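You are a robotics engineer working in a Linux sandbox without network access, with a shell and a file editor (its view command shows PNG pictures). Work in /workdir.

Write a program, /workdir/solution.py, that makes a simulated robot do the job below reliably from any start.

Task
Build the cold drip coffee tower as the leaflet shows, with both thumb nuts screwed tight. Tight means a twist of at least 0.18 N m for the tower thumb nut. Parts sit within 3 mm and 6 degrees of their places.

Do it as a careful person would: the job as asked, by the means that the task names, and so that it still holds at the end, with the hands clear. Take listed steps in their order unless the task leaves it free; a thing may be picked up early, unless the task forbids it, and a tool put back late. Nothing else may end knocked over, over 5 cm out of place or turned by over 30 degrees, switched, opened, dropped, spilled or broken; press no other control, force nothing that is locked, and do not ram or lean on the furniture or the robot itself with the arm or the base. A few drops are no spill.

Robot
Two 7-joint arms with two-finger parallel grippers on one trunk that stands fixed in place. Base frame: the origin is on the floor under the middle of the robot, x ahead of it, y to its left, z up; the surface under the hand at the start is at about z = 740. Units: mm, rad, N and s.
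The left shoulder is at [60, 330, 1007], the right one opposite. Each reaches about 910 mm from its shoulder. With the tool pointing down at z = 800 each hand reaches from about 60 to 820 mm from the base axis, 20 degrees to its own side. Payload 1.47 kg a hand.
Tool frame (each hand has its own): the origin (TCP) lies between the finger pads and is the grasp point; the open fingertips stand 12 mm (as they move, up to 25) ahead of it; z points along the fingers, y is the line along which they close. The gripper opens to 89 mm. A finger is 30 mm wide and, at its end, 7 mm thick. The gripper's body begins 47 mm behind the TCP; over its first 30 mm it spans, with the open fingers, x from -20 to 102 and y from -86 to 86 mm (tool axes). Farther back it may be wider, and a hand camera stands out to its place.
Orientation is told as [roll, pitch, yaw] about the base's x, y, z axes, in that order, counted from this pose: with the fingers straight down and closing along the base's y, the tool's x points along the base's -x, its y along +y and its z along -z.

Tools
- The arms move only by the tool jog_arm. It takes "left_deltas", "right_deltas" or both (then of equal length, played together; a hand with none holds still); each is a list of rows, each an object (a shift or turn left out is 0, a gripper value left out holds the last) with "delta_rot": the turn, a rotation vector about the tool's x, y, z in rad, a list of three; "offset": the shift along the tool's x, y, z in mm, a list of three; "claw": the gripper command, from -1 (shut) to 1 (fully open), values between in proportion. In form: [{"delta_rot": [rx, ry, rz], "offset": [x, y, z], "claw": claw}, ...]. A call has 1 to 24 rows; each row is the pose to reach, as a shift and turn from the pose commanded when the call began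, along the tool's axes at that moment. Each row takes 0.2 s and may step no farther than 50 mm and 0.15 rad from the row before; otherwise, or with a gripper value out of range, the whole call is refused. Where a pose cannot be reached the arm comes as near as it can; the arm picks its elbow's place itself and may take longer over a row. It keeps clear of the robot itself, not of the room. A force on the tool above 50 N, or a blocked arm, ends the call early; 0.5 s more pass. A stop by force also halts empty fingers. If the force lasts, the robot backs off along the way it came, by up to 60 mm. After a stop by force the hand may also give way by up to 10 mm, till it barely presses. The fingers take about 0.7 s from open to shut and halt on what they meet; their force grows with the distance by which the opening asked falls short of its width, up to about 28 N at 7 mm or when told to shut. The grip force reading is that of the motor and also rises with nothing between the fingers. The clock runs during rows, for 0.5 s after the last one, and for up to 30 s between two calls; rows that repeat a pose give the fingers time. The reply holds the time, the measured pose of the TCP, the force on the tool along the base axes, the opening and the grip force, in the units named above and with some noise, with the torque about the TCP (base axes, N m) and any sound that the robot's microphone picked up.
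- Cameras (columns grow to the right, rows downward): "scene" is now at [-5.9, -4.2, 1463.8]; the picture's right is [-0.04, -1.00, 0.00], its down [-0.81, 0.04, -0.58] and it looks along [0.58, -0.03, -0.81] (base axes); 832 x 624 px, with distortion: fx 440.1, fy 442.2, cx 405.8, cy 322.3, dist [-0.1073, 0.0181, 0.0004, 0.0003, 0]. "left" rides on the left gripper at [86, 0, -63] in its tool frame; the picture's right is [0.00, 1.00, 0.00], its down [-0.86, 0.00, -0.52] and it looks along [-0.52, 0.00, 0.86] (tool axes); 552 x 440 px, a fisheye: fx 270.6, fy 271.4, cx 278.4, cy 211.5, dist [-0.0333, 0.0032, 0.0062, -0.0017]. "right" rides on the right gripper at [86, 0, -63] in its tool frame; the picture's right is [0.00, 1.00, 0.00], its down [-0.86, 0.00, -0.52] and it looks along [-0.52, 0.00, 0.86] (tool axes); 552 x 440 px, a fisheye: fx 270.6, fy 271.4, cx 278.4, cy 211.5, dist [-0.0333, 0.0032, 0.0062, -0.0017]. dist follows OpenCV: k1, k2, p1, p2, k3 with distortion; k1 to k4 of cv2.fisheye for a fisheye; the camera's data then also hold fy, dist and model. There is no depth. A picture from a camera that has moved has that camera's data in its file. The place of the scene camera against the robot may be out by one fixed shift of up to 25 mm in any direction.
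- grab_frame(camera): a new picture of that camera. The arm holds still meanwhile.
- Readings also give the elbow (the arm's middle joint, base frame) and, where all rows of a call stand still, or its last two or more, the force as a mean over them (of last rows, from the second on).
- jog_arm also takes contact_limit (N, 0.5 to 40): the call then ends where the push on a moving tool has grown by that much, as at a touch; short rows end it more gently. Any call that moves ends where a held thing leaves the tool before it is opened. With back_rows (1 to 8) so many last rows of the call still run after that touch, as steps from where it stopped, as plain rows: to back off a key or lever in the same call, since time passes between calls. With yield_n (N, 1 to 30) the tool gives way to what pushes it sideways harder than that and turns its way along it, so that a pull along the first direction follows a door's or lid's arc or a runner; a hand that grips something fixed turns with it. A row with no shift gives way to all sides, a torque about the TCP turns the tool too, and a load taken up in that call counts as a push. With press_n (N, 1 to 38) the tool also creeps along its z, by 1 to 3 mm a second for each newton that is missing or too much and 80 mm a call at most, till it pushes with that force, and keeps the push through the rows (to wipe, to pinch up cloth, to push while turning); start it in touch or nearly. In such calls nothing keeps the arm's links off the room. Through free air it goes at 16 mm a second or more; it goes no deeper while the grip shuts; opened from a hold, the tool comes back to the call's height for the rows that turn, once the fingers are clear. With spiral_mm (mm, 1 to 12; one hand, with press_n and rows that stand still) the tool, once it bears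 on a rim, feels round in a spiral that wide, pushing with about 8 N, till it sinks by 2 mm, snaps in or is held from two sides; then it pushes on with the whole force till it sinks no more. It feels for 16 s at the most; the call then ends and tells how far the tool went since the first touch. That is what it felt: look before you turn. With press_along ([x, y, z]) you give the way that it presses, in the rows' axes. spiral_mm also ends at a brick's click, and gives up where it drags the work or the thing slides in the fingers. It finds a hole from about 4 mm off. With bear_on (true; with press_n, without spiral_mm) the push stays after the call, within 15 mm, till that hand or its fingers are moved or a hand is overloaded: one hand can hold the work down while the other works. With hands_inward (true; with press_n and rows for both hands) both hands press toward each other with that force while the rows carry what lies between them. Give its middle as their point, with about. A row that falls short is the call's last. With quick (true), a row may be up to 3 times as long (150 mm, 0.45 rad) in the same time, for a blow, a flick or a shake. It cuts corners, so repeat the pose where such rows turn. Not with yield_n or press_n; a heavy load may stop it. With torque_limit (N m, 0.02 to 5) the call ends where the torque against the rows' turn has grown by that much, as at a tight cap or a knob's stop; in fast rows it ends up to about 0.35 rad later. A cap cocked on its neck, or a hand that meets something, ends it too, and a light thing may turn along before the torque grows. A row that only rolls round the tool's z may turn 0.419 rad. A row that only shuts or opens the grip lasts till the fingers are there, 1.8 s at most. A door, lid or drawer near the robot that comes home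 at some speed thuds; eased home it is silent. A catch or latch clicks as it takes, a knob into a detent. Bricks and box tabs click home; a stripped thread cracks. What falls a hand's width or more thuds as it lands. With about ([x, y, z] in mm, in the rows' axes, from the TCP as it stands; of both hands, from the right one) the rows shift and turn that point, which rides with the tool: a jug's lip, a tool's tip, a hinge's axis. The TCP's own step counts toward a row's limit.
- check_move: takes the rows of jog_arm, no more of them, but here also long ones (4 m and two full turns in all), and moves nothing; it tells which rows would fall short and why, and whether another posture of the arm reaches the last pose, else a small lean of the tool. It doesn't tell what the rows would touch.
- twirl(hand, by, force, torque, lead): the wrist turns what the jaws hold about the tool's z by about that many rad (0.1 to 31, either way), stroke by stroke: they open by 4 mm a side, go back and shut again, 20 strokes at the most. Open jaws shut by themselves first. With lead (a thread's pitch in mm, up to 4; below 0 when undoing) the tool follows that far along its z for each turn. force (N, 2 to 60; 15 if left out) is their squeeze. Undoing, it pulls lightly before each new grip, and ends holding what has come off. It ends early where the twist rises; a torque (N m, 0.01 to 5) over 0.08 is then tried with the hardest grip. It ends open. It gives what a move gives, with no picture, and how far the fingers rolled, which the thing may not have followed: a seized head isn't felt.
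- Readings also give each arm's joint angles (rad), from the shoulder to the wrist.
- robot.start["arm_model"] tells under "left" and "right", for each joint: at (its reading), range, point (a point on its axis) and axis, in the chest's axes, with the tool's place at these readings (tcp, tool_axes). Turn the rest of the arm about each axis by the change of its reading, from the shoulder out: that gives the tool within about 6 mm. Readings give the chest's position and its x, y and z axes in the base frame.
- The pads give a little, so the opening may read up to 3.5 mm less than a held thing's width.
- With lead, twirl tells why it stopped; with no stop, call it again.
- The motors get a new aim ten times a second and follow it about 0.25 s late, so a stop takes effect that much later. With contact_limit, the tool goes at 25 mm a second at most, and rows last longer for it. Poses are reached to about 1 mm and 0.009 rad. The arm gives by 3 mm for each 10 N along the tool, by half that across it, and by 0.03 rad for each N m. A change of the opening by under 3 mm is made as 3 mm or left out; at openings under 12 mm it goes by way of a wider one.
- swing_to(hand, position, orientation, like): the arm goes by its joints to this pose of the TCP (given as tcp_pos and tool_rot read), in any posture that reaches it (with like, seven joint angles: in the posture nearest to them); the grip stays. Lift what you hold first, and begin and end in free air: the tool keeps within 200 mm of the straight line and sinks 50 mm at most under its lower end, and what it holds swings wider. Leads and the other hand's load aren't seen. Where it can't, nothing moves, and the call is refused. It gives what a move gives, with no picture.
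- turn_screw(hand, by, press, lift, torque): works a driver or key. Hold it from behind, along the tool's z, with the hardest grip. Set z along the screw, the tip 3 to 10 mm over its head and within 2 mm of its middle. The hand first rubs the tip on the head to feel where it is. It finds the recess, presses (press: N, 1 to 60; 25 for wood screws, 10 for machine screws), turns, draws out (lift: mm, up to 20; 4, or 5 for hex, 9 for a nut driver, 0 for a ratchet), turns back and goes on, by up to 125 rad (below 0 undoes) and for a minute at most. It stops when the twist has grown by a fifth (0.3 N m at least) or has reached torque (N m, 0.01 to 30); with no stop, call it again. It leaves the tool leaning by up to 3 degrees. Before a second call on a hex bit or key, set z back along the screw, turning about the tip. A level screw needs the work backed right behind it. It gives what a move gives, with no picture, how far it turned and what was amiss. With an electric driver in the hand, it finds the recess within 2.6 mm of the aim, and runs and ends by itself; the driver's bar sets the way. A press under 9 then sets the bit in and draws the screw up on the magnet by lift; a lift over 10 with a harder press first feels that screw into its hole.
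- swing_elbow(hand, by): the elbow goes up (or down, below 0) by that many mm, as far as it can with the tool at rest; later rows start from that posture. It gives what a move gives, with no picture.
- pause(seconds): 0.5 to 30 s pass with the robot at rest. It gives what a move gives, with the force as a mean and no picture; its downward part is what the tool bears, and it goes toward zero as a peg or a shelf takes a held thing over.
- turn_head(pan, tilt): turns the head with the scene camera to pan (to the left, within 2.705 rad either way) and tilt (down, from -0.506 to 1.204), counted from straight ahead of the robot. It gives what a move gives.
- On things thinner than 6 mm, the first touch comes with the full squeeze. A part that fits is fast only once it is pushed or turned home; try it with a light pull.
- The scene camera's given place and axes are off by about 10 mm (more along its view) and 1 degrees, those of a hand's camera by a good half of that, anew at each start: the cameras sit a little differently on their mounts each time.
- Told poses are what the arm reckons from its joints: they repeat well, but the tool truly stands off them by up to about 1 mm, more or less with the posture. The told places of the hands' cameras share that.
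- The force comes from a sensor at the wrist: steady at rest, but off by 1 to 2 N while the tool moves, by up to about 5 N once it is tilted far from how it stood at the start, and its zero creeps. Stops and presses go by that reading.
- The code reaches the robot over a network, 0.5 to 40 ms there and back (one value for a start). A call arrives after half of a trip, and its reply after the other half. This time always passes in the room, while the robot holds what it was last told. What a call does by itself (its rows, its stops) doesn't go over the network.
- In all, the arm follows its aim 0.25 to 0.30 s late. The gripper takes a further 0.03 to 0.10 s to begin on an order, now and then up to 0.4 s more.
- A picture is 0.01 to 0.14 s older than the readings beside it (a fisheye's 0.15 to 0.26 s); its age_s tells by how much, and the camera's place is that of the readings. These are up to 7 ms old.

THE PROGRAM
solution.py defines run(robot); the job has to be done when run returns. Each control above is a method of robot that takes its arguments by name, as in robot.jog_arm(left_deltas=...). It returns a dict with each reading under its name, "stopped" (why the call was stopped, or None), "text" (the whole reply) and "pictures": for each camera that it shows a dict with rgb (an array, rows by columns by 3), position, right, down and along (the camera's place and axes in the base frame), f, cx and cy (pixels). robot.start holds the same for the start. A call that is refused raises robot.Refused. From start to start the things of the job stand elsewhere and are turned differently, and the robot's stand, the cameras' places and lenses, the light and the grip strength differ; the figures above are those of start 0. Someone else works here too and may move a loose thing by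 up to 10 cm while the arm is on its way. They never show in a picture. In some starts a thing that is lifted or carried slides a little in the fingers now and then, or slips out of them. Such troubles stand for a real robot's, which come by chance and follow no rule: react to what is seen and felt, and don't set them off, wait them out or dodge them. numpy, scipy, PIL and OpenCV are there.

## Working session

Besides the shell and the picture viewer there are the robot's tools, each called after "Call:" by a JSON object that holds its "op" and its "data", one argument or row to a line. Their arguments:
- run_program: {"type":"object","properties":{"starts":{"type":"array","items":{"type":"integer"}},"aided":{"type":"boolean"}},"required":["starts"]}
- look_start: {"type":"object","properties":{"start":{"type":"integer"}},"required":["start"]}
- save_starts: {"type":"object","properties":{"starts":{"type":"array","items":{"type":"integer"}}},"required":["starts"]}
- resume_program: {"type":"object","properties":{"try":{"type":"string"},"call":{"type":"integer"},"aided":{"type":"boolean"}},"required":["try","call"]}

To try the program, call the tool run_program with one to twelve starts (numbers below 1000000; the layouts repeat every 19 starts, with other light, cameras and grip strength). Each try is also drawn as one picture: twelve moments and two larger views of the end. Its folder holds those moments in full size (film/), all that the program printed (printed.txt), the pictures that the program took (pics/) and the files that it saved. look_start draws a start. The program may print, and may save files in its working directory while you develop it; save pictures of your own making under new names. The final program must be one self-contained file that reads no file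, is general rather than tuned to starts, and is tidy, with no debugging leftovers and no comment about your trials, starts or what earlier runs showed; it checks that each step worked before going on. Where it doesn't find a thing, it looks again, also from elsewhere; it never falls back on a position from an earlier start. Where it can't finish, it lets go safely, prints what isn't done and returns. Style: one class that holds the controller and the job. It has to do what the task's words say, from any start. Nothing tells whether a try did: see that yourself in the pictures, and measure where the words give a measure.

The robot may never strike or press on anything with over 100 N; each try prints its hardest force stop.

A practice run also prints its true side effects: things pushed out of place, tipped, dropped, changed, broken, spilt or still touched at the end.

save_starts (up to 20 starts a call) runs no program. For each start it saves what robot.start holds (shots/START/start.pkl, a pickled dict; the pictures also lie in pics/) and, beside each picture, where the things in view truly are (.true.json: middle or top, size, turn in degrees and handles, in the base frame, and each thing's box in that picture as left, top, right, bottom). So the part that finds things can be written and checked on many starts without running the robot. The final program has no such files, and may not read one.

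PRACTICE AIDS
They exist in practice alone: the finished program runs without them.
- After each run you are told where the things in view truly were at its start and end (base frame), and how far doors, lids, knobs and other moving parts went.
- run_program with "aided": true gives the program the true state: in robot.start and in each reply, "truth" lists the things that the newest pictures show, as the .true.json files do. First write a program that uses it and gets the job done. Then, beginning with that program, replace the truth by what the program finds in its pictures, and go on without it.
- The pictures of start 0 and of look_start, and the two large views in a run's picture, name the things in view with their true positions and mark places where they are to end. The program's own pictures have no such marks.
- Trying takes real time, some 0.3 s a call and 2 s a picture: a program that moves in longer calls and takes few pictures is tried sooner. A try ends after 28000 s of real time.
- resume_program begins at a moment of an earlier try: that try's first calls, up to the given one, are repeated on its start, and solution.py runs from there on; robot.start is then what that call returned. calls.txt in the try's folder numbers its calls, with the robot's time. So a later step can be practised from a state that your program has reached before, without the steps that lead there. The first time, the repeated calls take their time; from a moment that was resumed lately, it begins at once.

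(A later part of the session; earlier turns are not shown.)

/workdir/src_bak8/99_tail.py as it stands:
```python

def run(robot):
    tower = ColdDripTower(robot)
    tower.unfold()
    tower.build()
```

```bash
cd /workdir && for d in runs/025_start{54,55,75}; do echo "-- $d"; grep -a "^??\|^!!" $d/log.txt | grep -v "built and" | awk '{k=$0; sub(/ call .*/,"",k); if(!(k in s)){s[k]=1; print}}' | cut -c1-150; done; echo; grep -a -v "^   #" runs/025_start49/log.txt | awk '/== cup/{f=1} f' | grep -a "^==\|^pick\|^truth\|^!!\|^??" | cut -c1-330 | head -32; for s in 46 52; do grep -a -B9 -A6 "does not sit" runs/025_start$s/log.txt | grep -av "^truth\|^found" | cut -c1-150; done
```

```text
-- runs/025_start54
?? MOVED tower post [616. 416. 777.] -> [636. 469. 777.] t0 call 6
?? MOVED tower post [636. 469. 777.] -> [616. 416. 777.] t0 call 8
?? MOVED beaker funnel [563.  62. 812.] -> [564.  64. 812.] t0 call 188
?? MOVED coffee beaker [563.  62. 783.] -> [564.  64. 783.] t0 call 244
!! Setback: the fingers missed the spreader
?? MOVED spreader lid [ 446. -226.  748.] -> [ 449. -176.  748.] t0 call 303
-- runs/025_start55
-- runs/025_start75
?? MOVED tower post [469. 249. 777.] -> [485. 203. 777.] t0 call 6
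?? MOVED tower post [485. 203. 777.] -> [469. 249. 777.] t0 call 8
?? MOVED coffee beaker [635. -18. 783.] -> [637. -17. 783.] t0 call 135
?? MOVED beaker funnel [636. -18. 812.] -> [638. -17. 812.] t0 call 135
!! Setback: the fingers missed the cup
?? TIGHT pick 1.6 at [592.9 119.3 850.3   1.4  -0.    0. ] first 16.0 last 1.6 call 434
?? MOVED tower post [640. -84. 799.] -> [638. -84. 799.] t0 call 525

== cup 99 0 call 162 real 713
pick left cup[472.6 -16.5 740. ]t0.0 tilt 0 grasp [ 0.   0.  45.5] open 66 pick [472.62 -16.5  785.45   2.95  -0.    -0.  ] place [482.62 123.8  884.45   2.97  -0.     0.  ]
!! Setback: the cup slipped out of the fingers
== clear 171
== survey 174
truth beaker[482.0, 122.0, 783.0]t0 funnel[481.0, 123.0, 812.0]t0 cup[563.0, 0.0, 761.0]t180 nozzle[347.0, -218.0, 754.0]t41 lid[460.0, -237.0, 775.0]t0 post[547.0, 137.0, 799.0]t0 post[624.0, 373.0, 750.0]t90 post[418.0, 107.0, 799.0]t0 plate[483.0, 123.0, 842.0]t0
== cup 99 0 call 210 real 870
pick left cup[562.5   1.8 740. ]t0.0 tilt 0 grasp [ 0.   0.  45.5] open 66 pick [562.47   1.77 785.45   2.75  -0.     0.  ] place [482.51 122.84 884.45   2.78  -0.     0.  ]
!! Setback: the cup is no longer where it was
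== clear 214
== survey 216
truth beaker[482.0, 122.0, 783.0]t0 funnel[481.0, 123.0, 812.0]t0 cup[563.0, 0.0, 761.0]t180 nozzle[347.0, -218.0, 754.0]t41 lid[460.0, -237.0, 775.0]t0 post[547.0, 137.0, 799.0]t0 post[624.0, 373.0, 750.0]t90 post[418.0, 107.0, 799.0]t0 plate[483.0, 123.0, 842.0]t0
== cup 99 0 call 252 real 1014
pick right cup[562.6   2.  782. ]t180.0 tilt 140 grasp [-9.5  0.   5.1] open 66.0 pick [567.27  -7.48 779.8    2.03   0.7    0.  ] place [580.   -38.8  774.57   4.71  -0.87   0.  ]
?? MOVED amber filter cup [563.   0. 761.] -> [574. -21. 764.] t90 call 270
== survey 273
truth beaker[482.0, 122.0, 783.0]t0 funnel[481.0, 123.0, 812.0]t0 cup[574.0, -21.0, 764.0]t90 nozzle[347.0, -218.0, 754.0]t41 lid[460.0, -237.0, 775.0]t0 post[547.0, 137.0, 799.0]t0 post[624.0, 373.0, 750.0]t90 post[418.0, 107.0, 799.0]t0 plate[483.0, 123.0, 842.0]t0
pick left cup[574.8 -40.7 764. ]t90.0 tilt 55 grasp [16.4  0.  39.2] open 66 pick [583.89  -4.62 784.4    1.59  -0.61   0.45] place [491.21 102.49 874.94   1.99   0.96   0.  ]
== basket 114 0 call 330 real 1484
pick right basket[ 335.9 -412.9  740. ]t0.0 tilt 0 grasp [ 0.   0.  52.7] open 66 pick [ 335.95 -412.87  792.65    3.93    0.     -0.  ] place [482.29 122.22 906.65   3.96  -0.     0.  ]
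== spreader 145 0 call 352 real 1554
pick right spreader[ 333.3 -280.3  740. ]t0.0 tilt 0 grasp [ 0.   0.  31.7] open 66 pick [ 333.26 -280.33  771.65    3.93    0.      0.  ] place [482.53 123.86 916.65   3.96   0.     0.  ]
== post 107 -66.0 call 372 real 1623
pick left post[336.7 102.1 740. ]t0.0 tilt 0 grasp [ 0.   0.  80.8] open 38 pick [336.71 102.06 820.77   2.36  -0.     0.  ] place [417.81 109.01 927.77   2.39  -0.     0.  ]
== post 107 66.0 call 397 real 1701
pick left post[585.9 370.2 749.8]t90.0 tilt 80 grasp [36.9  0.  29.3] open 37.6 pick [619.34 372.54 772.23   3.21  -0.17  -0.  ] place [302.24  83.95 772.12   1.57  -0.17   0.1 ]
?? MOVED tower post [336. 102. 777.] -> [299.  80. 750.] t90 call 415
== survey 418
truth beaker[482.0, 122.0, 783.0]t0 funnel[481.0, 123.0, 812.0]t0 cup[483.0, 122.0, 860.0]t0 basket[482.0, 122.0, 872.0]t0 lid[482.0, 122.0, 893.0]t0 nozzle[347.0, -218.0, 754.0]t41 lid[460.0, -237.0, 775.0]t0 post[547.0, 137.0, 799.0]t0 post[299.0, 80.0, 750.0]t90 post[418.0, 107.0, 799.0]t0 post[418.0, 107.0, 884.0]t0 plate[48
pick right post[299.5  42.7 749.8]t90.0 tilt 45 grasp [32.9  0.  64.7] open 38 pick [299.54 111.69 772.26   1.57  -0.79   0.  ] place [556.23 116.45 915.98   1.99   0.79  -0.  ]
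== plate 182 0 call 480 real 2162
pick left plate[375.4 287.4 740. ]t0.0 tilt 0 grasp [ 0.  0. 25.] open 70 pick [375.39 287.4  765.01   2.88   0.     0.  ] place [483.03 122.59 947.01   3.37  -0.    -0.  ]
   #499 jog_arm l t1338 [641.5, 104.0, 1047.5] [0.005, -0.211, -1.791] F[0.1, -1.0, 0.6] w16.1 8.0 
   #500 jog_arm l t1342 [641.9, 103.7, 1034.6] [-0.002, -0.215, -1.791] F[-0.1, -0.7, 1.2] w16.1 4.5 stopped in row 19 (left hand): the force on the t
  sink to 985.0 -> [641.3 101.4 991.2] True
   #501 jog_arm l t1344 [641.2, 105.0, 1034.8] [-0.004, -0.213, -1.791] F[0.1, -0.9, 0.5] w16.1   q[-0.204, 0.653, 0.817, 1.14, -0.253, 1.466, 1.857]
  centre [641.3 101.4 991.2] -> [640.5 102.8 991.4] axis [640.8 102.5 740. ]
   #502 jog_arm l t1345 [641.2, 105.0, 1034.8] [-0.004, -0.213, -1.791] F[0.0, -0.8, 0.7] w25.5   q[-0.204, 0.653, 0.817, 1.14, -0.253, 1.466, 1.857]
   #503 jog_arm l t1347 [641.0, 105.2, 1069.8] [-0.004, -0.213, -1.791] F[-0.1, -0.8, 0.6] w25.5   q[-0.145, 0.67, 0.799, 0.99, -0.257, 1.581, 1.859]
   #504 pic left no.123
  sits lid[641.1 102.4 988. ]t0.2 s0.51 n87
!! Setback: the lid does not sit as it should
== clear 504
   #505 jog_arm l t1350 [299.1, 398.2, 1099.5] [0.0, 0.005, -3.141] F[0.0, -0.6, 0.8] w25.5   q[-0.618, -0.798, 0.199, 2.297, 0.145, 1.627, -0.469]
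   #506 swing_to l t1351 [299.9, 400.2, 1100.4] [0.0, 0.004, -3.14] F[-0.3, -0.2, 0.6] w25.5   q[-0.283, -0.768, -0.002, 2.293, 0.0, 1.613, -0.281]
== survey 506
   #507 jog_arm l t1353 [359.1, 469.6, 1058.9] [0.0, 0.242, -3.142] F[-0.4, -0.1, 0.7] w25.5   q[-0.295, -0.709, -0.161, 2.442, -0.003, 1.18, -0.428]
   #508 pic left no.124
   #490 jog_arm l t1280 [469.8, 79.3, 993.0] [0.017, -0.786, -3.033] F[-0.4, -0.7, -2.0] w52.7 4.5 stopped in row 16 (left hand): the force on the too
  sink to 929.0 -> [449.8  76.5 935.3] True
   #491 jog_arm l t1282 [470.5, 79.0, 993.2] [0.017, -0.787, -3.034] F[-1.4, -0.7, -2.6] w52.7   q[-2.314, -0.794, 2.281, 1.1, 0.768, 2.241, 0.255]
  centre [449.8  76.5 935.3] -> [450.5  76.2 935.5] axis [451.3  74.9 740. ]
   #492 jog_arm l t1283 [470.5, 80.0, 993.3] [0.017, -0.778, -3.034] F[0.3, 0.6, -2.3] w64.3   q[-2.306, -0.787, 2.274, 1.115, 0.761, 2.229, 0.25]
   #493 jog_arm l t1285 [470.8, 79.9, 1028.6] [0.017, -0.778, -3.034] F[0.3, 0.5, -2.2] w64.3   q[-2.353, -0.787, 2.276, 0.995, 0.791, 2.323, 0.298]
   #494 pic left no.103
   #495 jog_arm l t1286 [470.7, 80.0, 1034.5] [0.017, -0.778, -3.034] F[0.4, 0.8, -2.3] w64.3   q[-2.363, -0.787, 2.276, 0.972, 0.798, 2.34, 0.309]
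  sits flask[449.   76.4 934.1]t0.4 s0.51 n124
!! Setback: the flask does not sit as it should
== clear 495
   #496 jog_arm l t1288 [298.8, 399.1, 1101.1] [0.002, -0.002, -3.135] F[-0.2, 0.8, -0.3] w64.3   q[-2.171, 1.108, 2.562, 2.234, -0.539, 1.892, 0.506]
   #497 swing_to l t1292 [299.7, 399.9, 1099.8] [0.002, -0.001, 3.142] F[0.0, 0.4, -0.4] w64.3   q[-0.284, -0.763, 0.0, 2.292, 0.0, 1.614, -0.284]
== survey 497
   #498 jog_arm l t1294 [360.4, 470.0, 1060.4] [0.0, 0.251, 3.142] F[-0.1, 0.4, 0.1] w64.3   q[-0.295, -0.709, -0.162, 2.44, 0.0, 1.175, -0.431]
   #499 pic left no.104
```

```bash
cd /workdir && ls && cat build.sh && wc -l src/*.py
```

```text
__pycache__
build.sh
cam0.py
crop.py
dev.py
dr.py
dry.py
dump.py
e1.py
e2.py
e3.py
e4.py
e5.py
ed.py
end023.txt
exp.py
geom_chamfer.txt
good_018.py
good_023.py
good_024.py
good_025.py
kin.py
lib0.py
mon.sh
mont.py
ov.py
ov2.py
pics
pk.py
q.py
qs.py
runs
sc.py
shots
solution.py
src
src_bak6
src_bak7
src_bak8
st.py
start0
t1.py
t10.py
t11.py
t12.py
t13.py
t14.py
t15.py
t16.py
t17.py
t18.py
t2.py
t20.py
t21.py
t22.py
t23.py
t24.py
t25.py
t26.py
t27.py
t28.py
t29.py
t3.py
t30.py
t31.py
t32.py
t33.py
t34.py
t35.py
t36.py
t37.py
t38.py
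t39.py
t4.py
t5.py
t6.py
t7.py
t8.py
t9.py
vis0.py
#!/bin/bash
cd /workdir; cat src/*.py > solution.py; [ "$1" = exp ] && cat exp.py >> solution.py; python -m py_compile solution.py && wc -l solution.py
   130 src/00_head.py
   156 src/10_geom.py
   170 src/20_camera.py
    63 src/30_fit.py
   309 src/35_find.py
   242 src/40_arm.py
   269 src/50_plan.py
   170 src/55_track.py
   338 src/60_job.py
     3 src/99_tail.py
  1850 total
[ctx5] done: carried occluder, least_turn settle, loosen(), stray_guesses/fillings (t23.py test), uint8 colours
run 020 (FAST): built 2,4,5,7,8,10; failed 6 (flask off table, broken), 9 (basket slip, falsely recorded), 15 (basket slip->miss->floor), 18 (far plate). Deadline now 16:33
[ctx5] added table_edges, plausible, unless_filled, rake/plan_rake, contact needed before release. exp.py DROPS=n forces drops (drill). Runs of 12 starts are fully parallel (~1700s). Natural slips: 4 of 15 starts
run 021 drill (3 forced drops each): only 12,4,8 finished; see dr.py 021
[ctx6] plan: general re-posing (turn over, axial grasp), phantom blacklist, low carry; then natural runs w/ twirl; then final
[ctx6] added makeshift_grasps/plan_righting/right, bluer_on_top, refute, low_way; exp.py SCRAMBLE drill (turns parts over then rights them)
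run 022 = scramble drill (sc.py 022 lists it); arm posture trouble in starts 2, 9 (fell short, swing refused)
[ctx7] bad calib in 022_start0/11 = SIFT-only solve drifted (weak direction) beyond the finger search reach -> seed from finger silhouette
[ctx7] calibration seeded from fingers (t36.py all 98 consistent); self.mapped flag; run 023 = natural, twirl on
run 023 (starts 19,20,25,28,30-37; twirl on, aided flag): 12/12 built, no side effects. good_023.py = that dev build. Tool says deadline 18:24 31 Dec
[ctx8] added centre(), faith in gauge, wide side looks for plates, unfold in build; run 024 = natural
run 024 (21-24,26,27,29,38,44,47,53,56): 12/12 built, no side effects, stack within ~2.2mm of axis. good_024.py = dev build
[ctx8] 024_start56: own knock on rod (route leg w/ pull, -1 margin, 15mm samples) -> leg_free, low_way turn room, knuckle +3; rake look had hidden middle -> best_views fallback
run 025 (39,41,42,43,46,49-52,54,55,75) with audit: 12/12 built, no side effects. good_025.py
```

```bash
cd /workdir && cat src/00_head.py src/60_job.py src/99_tail.py
```

```text
"""Builds the cold drip coffee tower in the order of its leaflet.

The hand cameras are calibrated on a survey of the table. Every part is then found by its colour
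and outline, gripped in a way that suits both its spot and its seat, measured in the hand, and
lowered into the seat under a force limit. Units: mm, rad, N.
"""
import heapq
import itertools

import cv2
import numpy as np
from scipy import ndimage
from scipy.optimize import least_squares
from scipy.spatial.transform import Rotation

Record = type("Record", (), {"__init__": lambda self, **fields: vars(self).update(fields)})
UP = np.array([0.0, 0.0, 1.0])
SIDE = {"left": 1, "right": -1}
TOOL_DOWN = np.diag([-1.0, 1.0, -1.0])
CAMERA_PLACE = np.array([86.1, 0.0, -62.7])
CAMERA_AXES = Rotation.from_matrix([[0, 1, 0], [-0.8553, 0, -0.5182], [-0.5182, 0, 0.8553]]).as_matrix()
AREA = np.array([[200.0, -760.0], [960.0, 700.0]])
VOXEL, LAYERS = 4.0, 26
CLUTTER_LOW, CLUTTER_STEP = np.array([460.0, -840.0, 20.0]), 10.0
ROD_X, ROD_TOP, SLAB = 66.0, 204.0, 22.0


def cylinder(radius, z0, z1, x=0.0):
    """A solid as centre, half sizes and a flag for being round."""
    return [x, 0.0, (z0 + z1) / 2, radius, radius, (z1 - z0) / 2, 1.0]


def box(x0, x1, y0, y1, z0, z1):
    return [(x0 + x1) / 2, (y0 + y1) / 2, (z0 + z1) / 2, abs(x1 - x0) / 2, abs(y1 - y0) / 2, abs(z1 - z0) / 2, 0.0]


def shape(colour, count, solids, holes=(), rests=(), band=None, plug=0.0):
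    """A kind of thing, with its origin under its middle.

    holes: rims as (x, z, radius). rests: tilts in degrees, besides upright, at which it can lie.
    band: radius and heights of the wall that the fingers take. plug: how deep it enters its seat.
    """
    solids = np.array(solids)
    return Record(colour=colour, count=count, solids=solids, holes=holes, rests=rests, band=band, plug=plug,
                  height=(solids[:, 2] + solids[:, 5]).max(), radius=np.hypot(solids[:, 3], solids[:, 4] * (1 - solids[:, 6])).max())


SHAPES = {
    "base": shape("slate", 1, [box(-95, 95, -50, 50, 0, SLAB)] + [cylinder(3.9, SLAB, ROD_TOP, x) for x in (-ROD_X, ROD_X)],
                  [(0, SLAB, 28)]),
    "plate": shape("red", 2, [box(-85, 85, -26, 26, 0, 10)], [(-ROD_X, 10, 4.7), (0, 10, 15.5), (ROD_X, 10, 4.7)], band=(26, 0, 10)),
    "block": shape("table", 1, [box(-100, 100, -30, 30, 0, 22)], [(-65, 22, 6), (0, 22, 10.5)]),
    "rack": shape("table", 1, [box(-115, 115, -30, 30, 0, 12)] + [cylinder(4, 12, 32, x) for x in (-90, -30, 30, 90)]),
    "flask": shape("blue", 1, [cylinder(10, 0, 12), cylinder(27, 12, 62)], [(0, 62, 25)], (35, 72, 90, 180), (27, 12, 62), 12),
    "funnel": shape("white", 1, [cylinder(24, 0, 6), cylinder(27, 6, 15)], [], (180,), (27, 6, 15), 6),
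    "spreader": shape("black", 1, [cylinder(19, 0, 6), cylinder(24, 6, 16)], [], (180,), (24, 6, 16), 6),
    "basket": shape("steel", 1, [cylinder(21, 0, 27), cylinder(24, 27, 37)], [(0, 37, 20)], (83, 180), (24, 27, 37), 27),
    "beaker": shape("glass", 1, [cylinder(27, 0, 55)], [(0, 55, 25)], (90,), (27, 0, 55), 6),
    "nozzle": shape("brass", 1, [cylinder(3.3, 0, 9), cylinder(14.5, 9, 18), cylinder(19, 18, 33)], [(0, 33, 11)],
                    (40, 64, 90, 180), (19, 18, 33), 9),
    "nut": shape("brass", 2, [cylinder(12.8, 0, 14)], [(0, 14, 4.6)], (90,), (13, 0, 14)),
    "cup": shape("amber", 1, [cylinder(14.5, 0, 8), cylinder(24, 8, 42)], [(0, 42, 22)], (40, 90, 180), (24, 8, 42), 8),
    "lid": shape("red", 1, [cylinder(24, 0, 6), cylinder(27, 6, 12.5), cylinder(8, 12.5, 27)], [], (143, 180), (8, 12.5, 27), 6),
    "post": shape("red", 4, [cylinder(9.8, 0, 75)], [(0, 0, 4.6), (0, 75, 4.6)], (90,), (10, 0, 75)),
}
# These look the same from both ends. The nut takes its thread from one end only, which is felt on the rod.
REVERSIBLE = ("plate", "post", "nut")
# Tilts in degrees at which a fallen part is let go, so that it comes to stand, or else to lie on its side.
LEANS = {"nut": (40, 104), "funnel": (68, 77, 85), "spreader": (68, 77, 85), "lid": (40, 68, 77),
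         "basket": (30, 83), "beaker": (25, 90)}

# Colours as (log red/green, log green/blue, log green) less those of the table top.
# Each entry is a stretch from one such colour to another, and the spread around it.
COLOURS = {
    "table": [((-0.02, -0.10, 0.12), (0.07, 0.17, -0.55), (0.018, 0.035, 0.10))],
    "red": [((0.13, -0.21, -0.45), (0.45, -0.03, -1.00), (0.05, 0.06, 0.20)),
            ((0.30, 0.15, -0.80), (0.54, 0.17, -1.55), (0.07, 0.08, 0.22))],
    "brass": [((0.02, 0.58, 0.05), (0.30, 1.30, -0.90), (0.07, 0.17, 0.28))],
    "amber": [((0.09, 0.11, -0.13), (0.27, 0.46, -0.46), (0.025, 0.06, 0.08)),
              ((0.02, -0.12, 0.03), (0.09, 0.10, -0.13), (0.015, 0.04, 0.07))],
    "blue": [((-0.24, -0.35, -0.05), (-0.48, -0.58, -0.50), (0.06, 0.08, 0.16))],
    "glass": [((-0.08, -0.11, 0.02), (-0.19, -0.20, -0.10), (0.017, 0.04, 0.08))],
    "white": [((-0.11, -0.21, 0.17), (-0.125, -0.26, 0.34), (0.015, 0.03, 0.07))],
    "steel": [((-0.13, -0.27, 0.10), (-0.12, -0.23, -0.60), (0.02, 0.04, 0.10))],
    "slate": [((-0.17, -0.32, -0.40), (-0.16, -0.28, -0.70), (0.017, 0.035, 0.10))],
    "black": [((-0.15, -0.30, -0.80), (-0.14, -0.28, -1.25), (0.022, 0.04, 0.12))],
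}
# From log red, green and blue to brightness and two hues, weighted so that shading counts less than colour.
CONTRAST = np.float32([[40, 270, 135], [40, -270, 135], [40, 0, -270]])
COLOUR_INDEX = {name: i for i, name in enumerate(COLOURS)}


# The steps of the leaflet after the base: part, height of its foot above the table, and places along the base.
STEPS = (("beaker", 16, (0,)), ("funnel", 65, (0,)), ("post", 22, (-ROD_X, ROD_X)), ("plate", 97, (0,)),
         ("cup", 99, (0,)), ("basket", 114, (0,)), ("spreader", 145, (0,)), ("post", 107, (-ROD_X, ROD_X)),
         ("plate", 182, (0,)), ("nut", 192, (-ROD_X, ROD_X)), ("nozzle", 174, (0,)), ("flask", 195, (0,)), ("lid", 251, (0,)))
ON_RODS = ("post", "plate", "nut")
THREAD_PITCH, THREAD_LENGTH, NUT_TORQUE = 1.25, 7.0, 0.25

# Poses of the tool are x, y, z, yaw, tilt and roll. These are the left hand's, with z above the table.
PARK = (300, 400, 360, np.pi, 0, 0)
SURVEY = [(x, y, 320, np.pi + yaw, tilt, 0) for x, y, yaw, tilt in (
    (360, 470, 0, -0.25), (590, 470, 0, -0.45), (480, 300, 1.5, 0), (620, 150, 0, -0.45),
    (470, 200, -1.5, -0.1), (450, 300, -2.7, -0.1), (450, 250, -1.2, -0.5), (360, 120, 0, -0.25))]
FULLY_OPEN, LONGEST_STRETCH, STEEPEST = 89.0, 640.0, 1.2
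HOVER, GAP, RELEASE, TOUCH, PLAY = 70.0, 22.0, 10.0, 4.5, 1.0
NUT_REACH, TRAIL, SEATED = 662.0, 124.0, 0.35
SURVEY_SHIFTS = ((0, 0, 0, 0, 0, 0), (-40, 60, -50, 0.5, 0.2, 0), (20, -50, -70, -0.5, -0.1, 0))
PECKS = [(r * np.cos(a), r * np.sin(a)) for r, n in ((1.1, 6), (2.2, 11)) for a in np.arange(n) * 2 * np.pi / n]


class Trouble(Exception):
    """A step did not work out as planned."""


class ColdDripTower:
    """The controller and the job."""

    def __init__(self, robot):
        self.robot = robot
        self.reading = robot.start
        self.arms = {hand: self.arm_model(robot.start["arm_model"][hand], robot.start["chest position"]) for hand in SIDE}
        self.mount = {hand: np.zeros(6) for hand in SIDE}
        self.table = 740.0
        self.top = self.clutter = self.load = None
        self.features = np.zeros((0, 3))
        self.things, self.tower, self.doubted, self.refuted = [], [], [], []
        self.stencils, self.skins = {}, {}
        self.tight, self.unfolded, self.mapped = 0, False, False

    # ------------------------------------------------------------------ handling parts

    def pick(self, plan):
        hand, part = plan.hand, plan.part
        self.go(hand, self.way(hand, self.raised(plan.pick, HOVER)))
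        self.set_fingers(hand, plan.opening)
        part.p, part.R = plan.stance.p, plan.stance.R
        view = self.look(hand)
        self.confirm(part, view)
        self.check_around(part, view)
        pose = self.holding(hand, plan.grasp, part, [plan.spin])[0]
        self.go(hand, [self.raised(pose, HOVER - 5)])
        if self.go(hand, [pose], 4.0, touch=6.0):
            raise Trouble(f"the fingers met something on the way to the {part.kind}")
        self.set_fingers(hand, 0)
        short = (pose - self.pose(hand))[:3] @ self.axes(pose) * [1, 0, 1]
        self.load = Record(hand=hand, thing=part, R=plan.grasp.R, p=plan.grasp.p + short, width=plan.grasp.width)
        if not self.holds():
            raise Trouble(f"the fingers missed the {part.kind}")
        self.lift(hand, HOVER, 14.0)

    def over(self, seat, foot):
        """The pose of the tool that holds its load in line over a seat, with the foot at that height."""
        hand, part = self.load.hand, self.load.thing
        twist = 0 if part.solids[0, 6] else (self.yaw(seat) - self.yaw(part) + np.pi / 2) % np.pi - np.pi / 2
        R = self.turn(UP * twist) @ self.least_turn(part.R[:, 2], seat.R[:, 2]) @ self.axes(self.pose(hand))
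        return self.pose_of(hand, np.r_[seat.p[:2], foot] - R @ self.load.p, R)

    def sink(self, foot, step):
        """Lowers the load until its foot is at that height or it meets something. Tells whether it met something."""
        depth = self.load.thing.p[2] - foot
        count = int(np.ceil(depth / step / 22))
        return any(self.lift(self.load.hand, -depth / count, step, TOUCH * (1 + (step > 2))) for _ in range(count))

    def side_looks(self, hand):
        """Pictures from beside where the hand is, as far as it has room, to see past its load."""
        here, views = self.pose(hand), []
        bodies, is_round = self.obstacles(hand), self.load.thing.solids[0, 6]
        for side in (-1, 1):
            for offset in (45,) if is_round else (110, 80, 45):
                there = here + np.r_[side * offset * self.axes(here)[:2, 1], 0, 0, 0, 0]
                if (self.room(self.between([here, there], 15, 1), self.width(hand), bodies, self.load).min() > 8
                        and np.isfinite(self.strain(hand, there[None], bodies)[0])):
                    self.go(hand, [there], 30.0)
                    views.append(self.look(hand))
                    break
            if views and is_round:
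                break
        self.go(hand, [here], 30.0)
        return views

    def aim_at(self, seat, faith):
        """Brings the load just over a seat, looking and correcting until little is left to correct."""
        hand = self.load.hand
        views = self.side_looks(hand) if seat.kind in ON_RODS else []
        for _ in range(4):
            views.append(self.look(hand))
            self.gauge(views[-1], faith)
            self.sight(seat, views)
            here, pose = self.pose(hand), self.over(seat, seat.entry + 7)
            bodies = self.obstacles(hand)
            if self.room(self.raised(pose, np.linspace(0, seat.p[2] - seat.entry - 7, 8)), self.width(hand), bodies).min() < -2:
                raise Trouble(f"the {seat.kind} has slid too far to be set in")
            if self.go(hand, [np.r_[pose[:2], max(here[2], pose[2]), pose[3:]], pose], 5.0, touch=8.0):
                raise Trouble(f"the {seat.kind} met something over its seat")
            if np.linalg.norm((pose - here)[:3]) < 2:
                return

    def work_in(self, seat):
        """Lowers the load into its seat, feeling around for the way on where it catches. Tells whether it got home."""
        hand, part, home = self.load.hand, self.load.thing, seat.p[2]
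        deepest, misses = np.inf, 0
        while misses < len(PECKS):
            if home + 14 < part.p[2] < seat.entry - 14 and not misses:
                self.sink(home + 7, 4.0)
            elif not self.sink(max(home - 6, part.p[2] - 21), 1.0) and part.p[2] < home - 4:
                if part.kind == "nut":
                    self.flip(part)
                    self.hold(part)
                    part.sided = True
                    raise Trouble("the nut does not take the thread this way up")
                raise Trouble(f"nothing bears the {part.kind} in its seat")
            inside = part.p[2] < seat.entry - 3
            if inside and part.p[2] < home + (3.0 if misses > 1 else 1.8):
                return True
            if part.p[2] < deepest - 1.5:
                deepest, misses, aim = part.p[2], 0, self.raised(self.pose(hand), 3.0)
            else:
                twist = 0 if part.solids[0, 6] else 0.012 * (0, 1, -1)[misses % 3]
                self.go(hand, [np.r_[self.pose(hand)[:2], aim[2:]], aim + np.r_[PECKS[misses], 0, twist, 0, 0] * (0.5 if inside else 1)], 5.0)
                misses += 1
        return False

    def insert(self, plan, seat):
        """Takes the load to its seat in the tower and lowers it all the way in."""
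        hand, part = plan.hand, plan.part
        path = self.low_way(hand, self.raised(plan.place, plan.rise))
        if len(path) > 1 and np.allclose(path[-2][:2], path[-1][:2]):
            path.pop()
        self.go(hand, path, 30.0)
        for faith in (1.0, 0.0):
            self.aim_at(seat, faith)
            if self.work_in(seat):
                return
            self.lift(hand, seat.entry + GAP - part.p[2], 5.0)
        raise Trouble(f"the {part.kind} does not go into its seat")

    def centre(self, seat):
        """Uses the play in a seat to bring the load toward the tower's axis, so that offsets do not add up in a stack."""
        def within_play(offset):
            return offset[:2] * PLAY / max(np.linalg.norm(offset[:2]), PLAY)

        hand, part, here = self.load.hand, self.load.thing, self.pose(self.load.hand)
        there = here + np.r_[within_play(self.tower[0].p - part.p), 0, 0, 0, 0]
        if np.linalg.norm(there - here) > PLAY / 2:
            self.go(hand, [self.raised(here, 2.0), self.raised(there, 2.0), self.raised(there, 0.5)])
        seat.p[:2] += within_play(part.p - seat.p)

    def let_go(self):
        load, self.load = self.load, None
        self.set_fingers(load.hand, load.width + RELEASE)

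    def draw_back(self, hand, rise):
        """Raises the open hand off a part. Gives a picture taken on the way."""
        self.lift(hand, min(rise, 35.0), 8.0)
        view = self.look(hand)
        if rise > 35:
            self.lift(hand, rise - 35)
        return view

    def tighten(self, plan):
        """Runs the nut down its thread, with the tool set upright on it, until the twist has twice risen to the torque."""
        hand, tight = plan.hand, 0
        start = np.r_[self.middle(plan.part)[:2], plan.place[2], self.pose(hand)[3], 0, 0]
        self.go(hand, [start], 5.0)
        for _ in range(10):
            left = self.pose(hand)[2] - start[2] + THREAD_LENGTH
            by, lead = (min(2 * np.pi * left / THREAD_PITCH, 31.0), THREAD_PITCH) if left > 1.5 else (20.0, 0)
            self.note(self.robot.twirl(hand=hand, by=by, force=15, torque=NUT_TORQUE, lead=lead))
            tight = tight + 1 if "torque asked for" in (self.reading["stopped"] or "") else 0
            if tight == 2:
                return True
        return False

    def set_down(self, spots):
        """Sets the load on the table at the first of these spots that it can be taken to."""
        hand, part = self.load.hand, self.load.thing
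        width, bodies = self.width(hand), self.obstacles(hand)
        for spot in spots:
            places = self.holding(hand, self.load, spot, self.spins(spot))
            cost = self.rate(hand, self.raised(places, 1.0), HOVER, [(width, bodies), (min(width + RELEASE, FULLY_OPEN), bodies + [spot])])
            above = self.raised(places[(cost + 0.1 * np.abs(places[:, 3] - self.pose(hand)[3])).argmin()], HOVER)
            path = np.isfinite(cost.min()) and self.route(hand, self.pose(hand), above, width, bodies, self.load)
            if path:
                self.go(hand, path, 30.0)
                self.gauge(self.look(hand))
                self.go(hand, [self.over(spot, spot.p[2] + HOVER - 5)])
                if self.sink(spot.p[2] + 7, 4.0) or not self.sink(spot.p[2] - 6, 1.0):
                    self.lift(hand, HOVER)
                    continue
                self.let_go()
                view = self.draw_back(hand, HOVER)
                if abs(spot.R[2, 2]) > 0.99:
                    part.p[2], part.R = spot.p[2], spot.R
                    self.confirm(part, view)
                self.park(hand)
                return
        raise Trouble(f"there is no place to set the {part.kind} down")

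    def relocate(self, part, seat=None, keep_off=()):
        """Moves a part to a free spot; with a seat, to one from which it can be taken there. Tells whether it did."""
        for rider in self.riders(part) if part.kind == "plate" else ():
            if not self.relocate(rider, keep_off=keep_off):
                return False
        grasps = list(self.usable(self.grasps(part.kind), part))
        for spot in self.free_spots(part, keep_off):
            plan = self.plan([part], spot, grasps)
            if plan and (seat is None or self.plan_from(spot, part, seat)):
                self.pick(plan)
                self.set_down([spot])
                return True
        return False

    def right(self, part):
        """Turns a fallen part toward standing and looks where it has come to rest. Tells whether it did."""
        found = part.solids[0, 6] and self.tilt(part) > 10 and self.plan_righting(part)
        if found:
            self.pick(found[0])
            self.set_down(found[1:])
            self.things.remove(part)
            self.survey()
            for thing in self.loose(part.kind):
                if part.sided and (not thing.sided or abs(thing.R[2, 2]) < 0.5) and np.linalg.norm(thing.p - part.p) < 90:
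                    thing.sided = True
                    if thing.R[:, 2] @ part.R[:, 2] < 0:
                        self.flip(thing)
        return bool(found)

    def rake(self, plate):
        """Draws a plate that lies too far off to be gripped nearer, with the shut fingers behind it. Tells whether it did."""
        plan = self.plan_rake(plate)
        if plan:
            self.go(plan.hand, self.way(plan.hand, self.raised(plan.start, HOVER)))
            self.set_fingers(plan.hand, 0)
            self.confirm(plate, self.look(plan.hand))
            self.go(plan.hand, [self.raised(plan.start, HOVER - 5)])
            if not self.go(plan.hand, [plan.start], 4.0, touch=6.0):
                self.go(plan.hand, [plan.end], 4.0, touch=10.0)
            self.lift(plan.hand, HOVER, 10.0)
            self.things.remove(plate)
            self.park(plan.hand)
            self.survey()
        return bool(plan)

    def make_way(self, seat):
        """Moves one thing so that a part for the seat can be taken there: what stands on it, itself or a neighbour."""
        parts = self.loose(seat.kind)
        for part in parts:
            if part.kind == "plate" and self.riders(part) and self.relocate(self.riders(part)[0]):
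                return
        if any(self.relocate(part, seat) for part in filter(self.ready, parts)) or any(map(self.rake if seat.kind == "plate" else self.right, parts)):
            return
        nearby = [(self.distance(self.middle(thing)[None], parts, 200.0)[0], i, thing) for i, thing in enumerate(self.loose())
                  if SHAPES[thing.kind].band and thing not in parts]
        if not any(self.relocate(thing) for gap, _, thing in sorted(nearby)[:3] if gap < 110):
            for part in parts:
                self.refute(part)
            raise Trouble(f"no {seat.kind} can be taken to its seat")

    def drag_base(self):
        """Pulls the base toward the robot by one of its rods, after clearing its way."""
        for pull in self.pulls()[:12]:
            plan = self.plan_pull(pull)
            if plan and all(self.relocate(thing, keep_off=pull.swept) for thing in pull.blockers):
                break
        else:
            raise Trouble("the base can't be brought within reach")
        hand, base = plan.hand, self.tower[0]
        self.go(hand, self.way(hand, self.raised(plan.pose, plan.rise)))
        self.set_fingers(hand, 38)
        rod = self.seat("post", SLAB, pull.along)
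        before = rod.p.copy()
        self.sight(rod, [self.look(hand)])
        pose = plan.pose + np.r_[rod.p - before, 0, 0, 0]
        if self.go(hand, [self.raised(pose, plan.rise), pose], 5.0, touch=6.0):
            raise Trouble("the fingers met something on the way down the rod")
        self.set_fingers(hand, 0)
        self.go(hand, [pose + np.r_[pull.shift, 0, 0, 0]], 5.0, touch=25.0)
        self.set_fingers(hand, 38)
        end = pull.swept[-1]
        for thing, moved in zip(self.tower, self.shifted(self.tower, end.p, self.yaw(end))):
            thing.p, thing.R = moved.p, moved.R
        self.lift(hand, plan.rise, 12.0)
        self.park(hand)
        self.survey()

    # ------------------------------------------------------------------ the job

    def install(self, kind, foot, along):
        """Carries out one step of the leaflet."""
        for _ in range(4):
            if not self.in_reach(self.tower[0]) and not any(thing.kind in ON_RODS for thing in self.tower):
                self.drag_base()
        seat = self.seat(kind, foot, along)
        if not self.loose(kind):
            raise Trouble(f"no {kind} was found")
        for _ in range(8):
            plan = self.plan(list(filter(self.ready, self.loose(kind))), seat)
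            if plan:
                break
            self.make_way(seat)
        else:
            raise Trouble(f"no {kind} can be taken to its seat")
        self.pick(plan)
        self.insert(plan, seat)
        if kind not in ON_RODS:
            self.centre(seat)
        self.let_go()
        self.things.remove(plan.part)
        if kind == "nut":
            self.tight += self.tighten(plan)
        if self.sits(seat, [self.draw_back(plan.hand, plan.rise + THREAD_LENGTH)]) < SEATED:
            raise Trouble(f"the {kind} does not sit as it should")
        self.record(seat)
        self.park(plan.hand)

    def clear_hands(self):
        """Sets down what is held and parks both hands."""
        if self.load is not None:
            hand, part = self.load.hand, self.load.thing
            if self.holds():
                if self.distance(np.r_[part.p[:2], self.table][None], self.tower[:1])[0] < 40:
                    self.lift(hand, max(self.table + ROD_TOP + GAP - self.lowest(part), 5.0), 10.0)
                spots = list(self.free_spots(part))
                self.set_down(itertools.chain(spots, self.leaning(part, spots, self.tilt(part))))
            else:
                self.let_go()
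                self.things.remove(part)
        for hand in SIDE:
            if self.route(hand, self.pose(hand), self.sided(hand, PARK), self.width(hand), self.obstacles(hand)) is None:
                self.lift(hand, max(self.table + 300 - self.pose(hand)[2], 20.0), 10.0)
            self.park(hand)

    def unfold(self):
        """Takes both arms from where they start to where they park."""
        self.unfolded = True
        for hand in SIDE:
            self.lift(hand, self.table + PARK[2] - self.pose(hand)[2])
        for hand in SIDE:
            self.swing(hand, self.sided(hand, PARK))

    def build(self):
        """Works through the leaflet. After each setback it frees its hands and looks over the table again."""
        steps = [(kind, foot, along) for kind, foot, places in STEPS for along in places]
        setbacks, sure = np.zeros(len(steps) + 1, int), bool(self.tower)
        while len(self.tower) <= len(steps) and setbacks.max() < 6:
            step = max(len(self.tower) - 1, 0)
            try:
                if sure:
                    self.install(*steps[step])
                elif not self.unfolded:
                    self.unfold()
                else:
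                    self.clear_hands()
                    self.survey(self.tower and self.seat(*steps[step]), max(setbacks[step] - 1, 0))
                    sure = True
            except (Trouble, self.robot.Refused) as trouble:
                print(f"Setback: {trouble}")
                setbacks[step] += 1
                sure = False
        try:
            self.clear_hands()
        except (Trouble, self.robot.Refused) as trouble:
            print(f"The hands could not be parked: {trouble}")
        left = [f"{kind} not built in" for kind, _, _ in steps[max(len(self.tower) - 1, 0):]]
        left += ["nut not tight"] * (sum(thing.kind == "nut" for thing in self.tower) - self.tight)
        print("Not done: " + ", ".join(left) if left else "The tower is built and both nuts are tight.")


def run(robot):
    ColdDripTower(robot).build()
```

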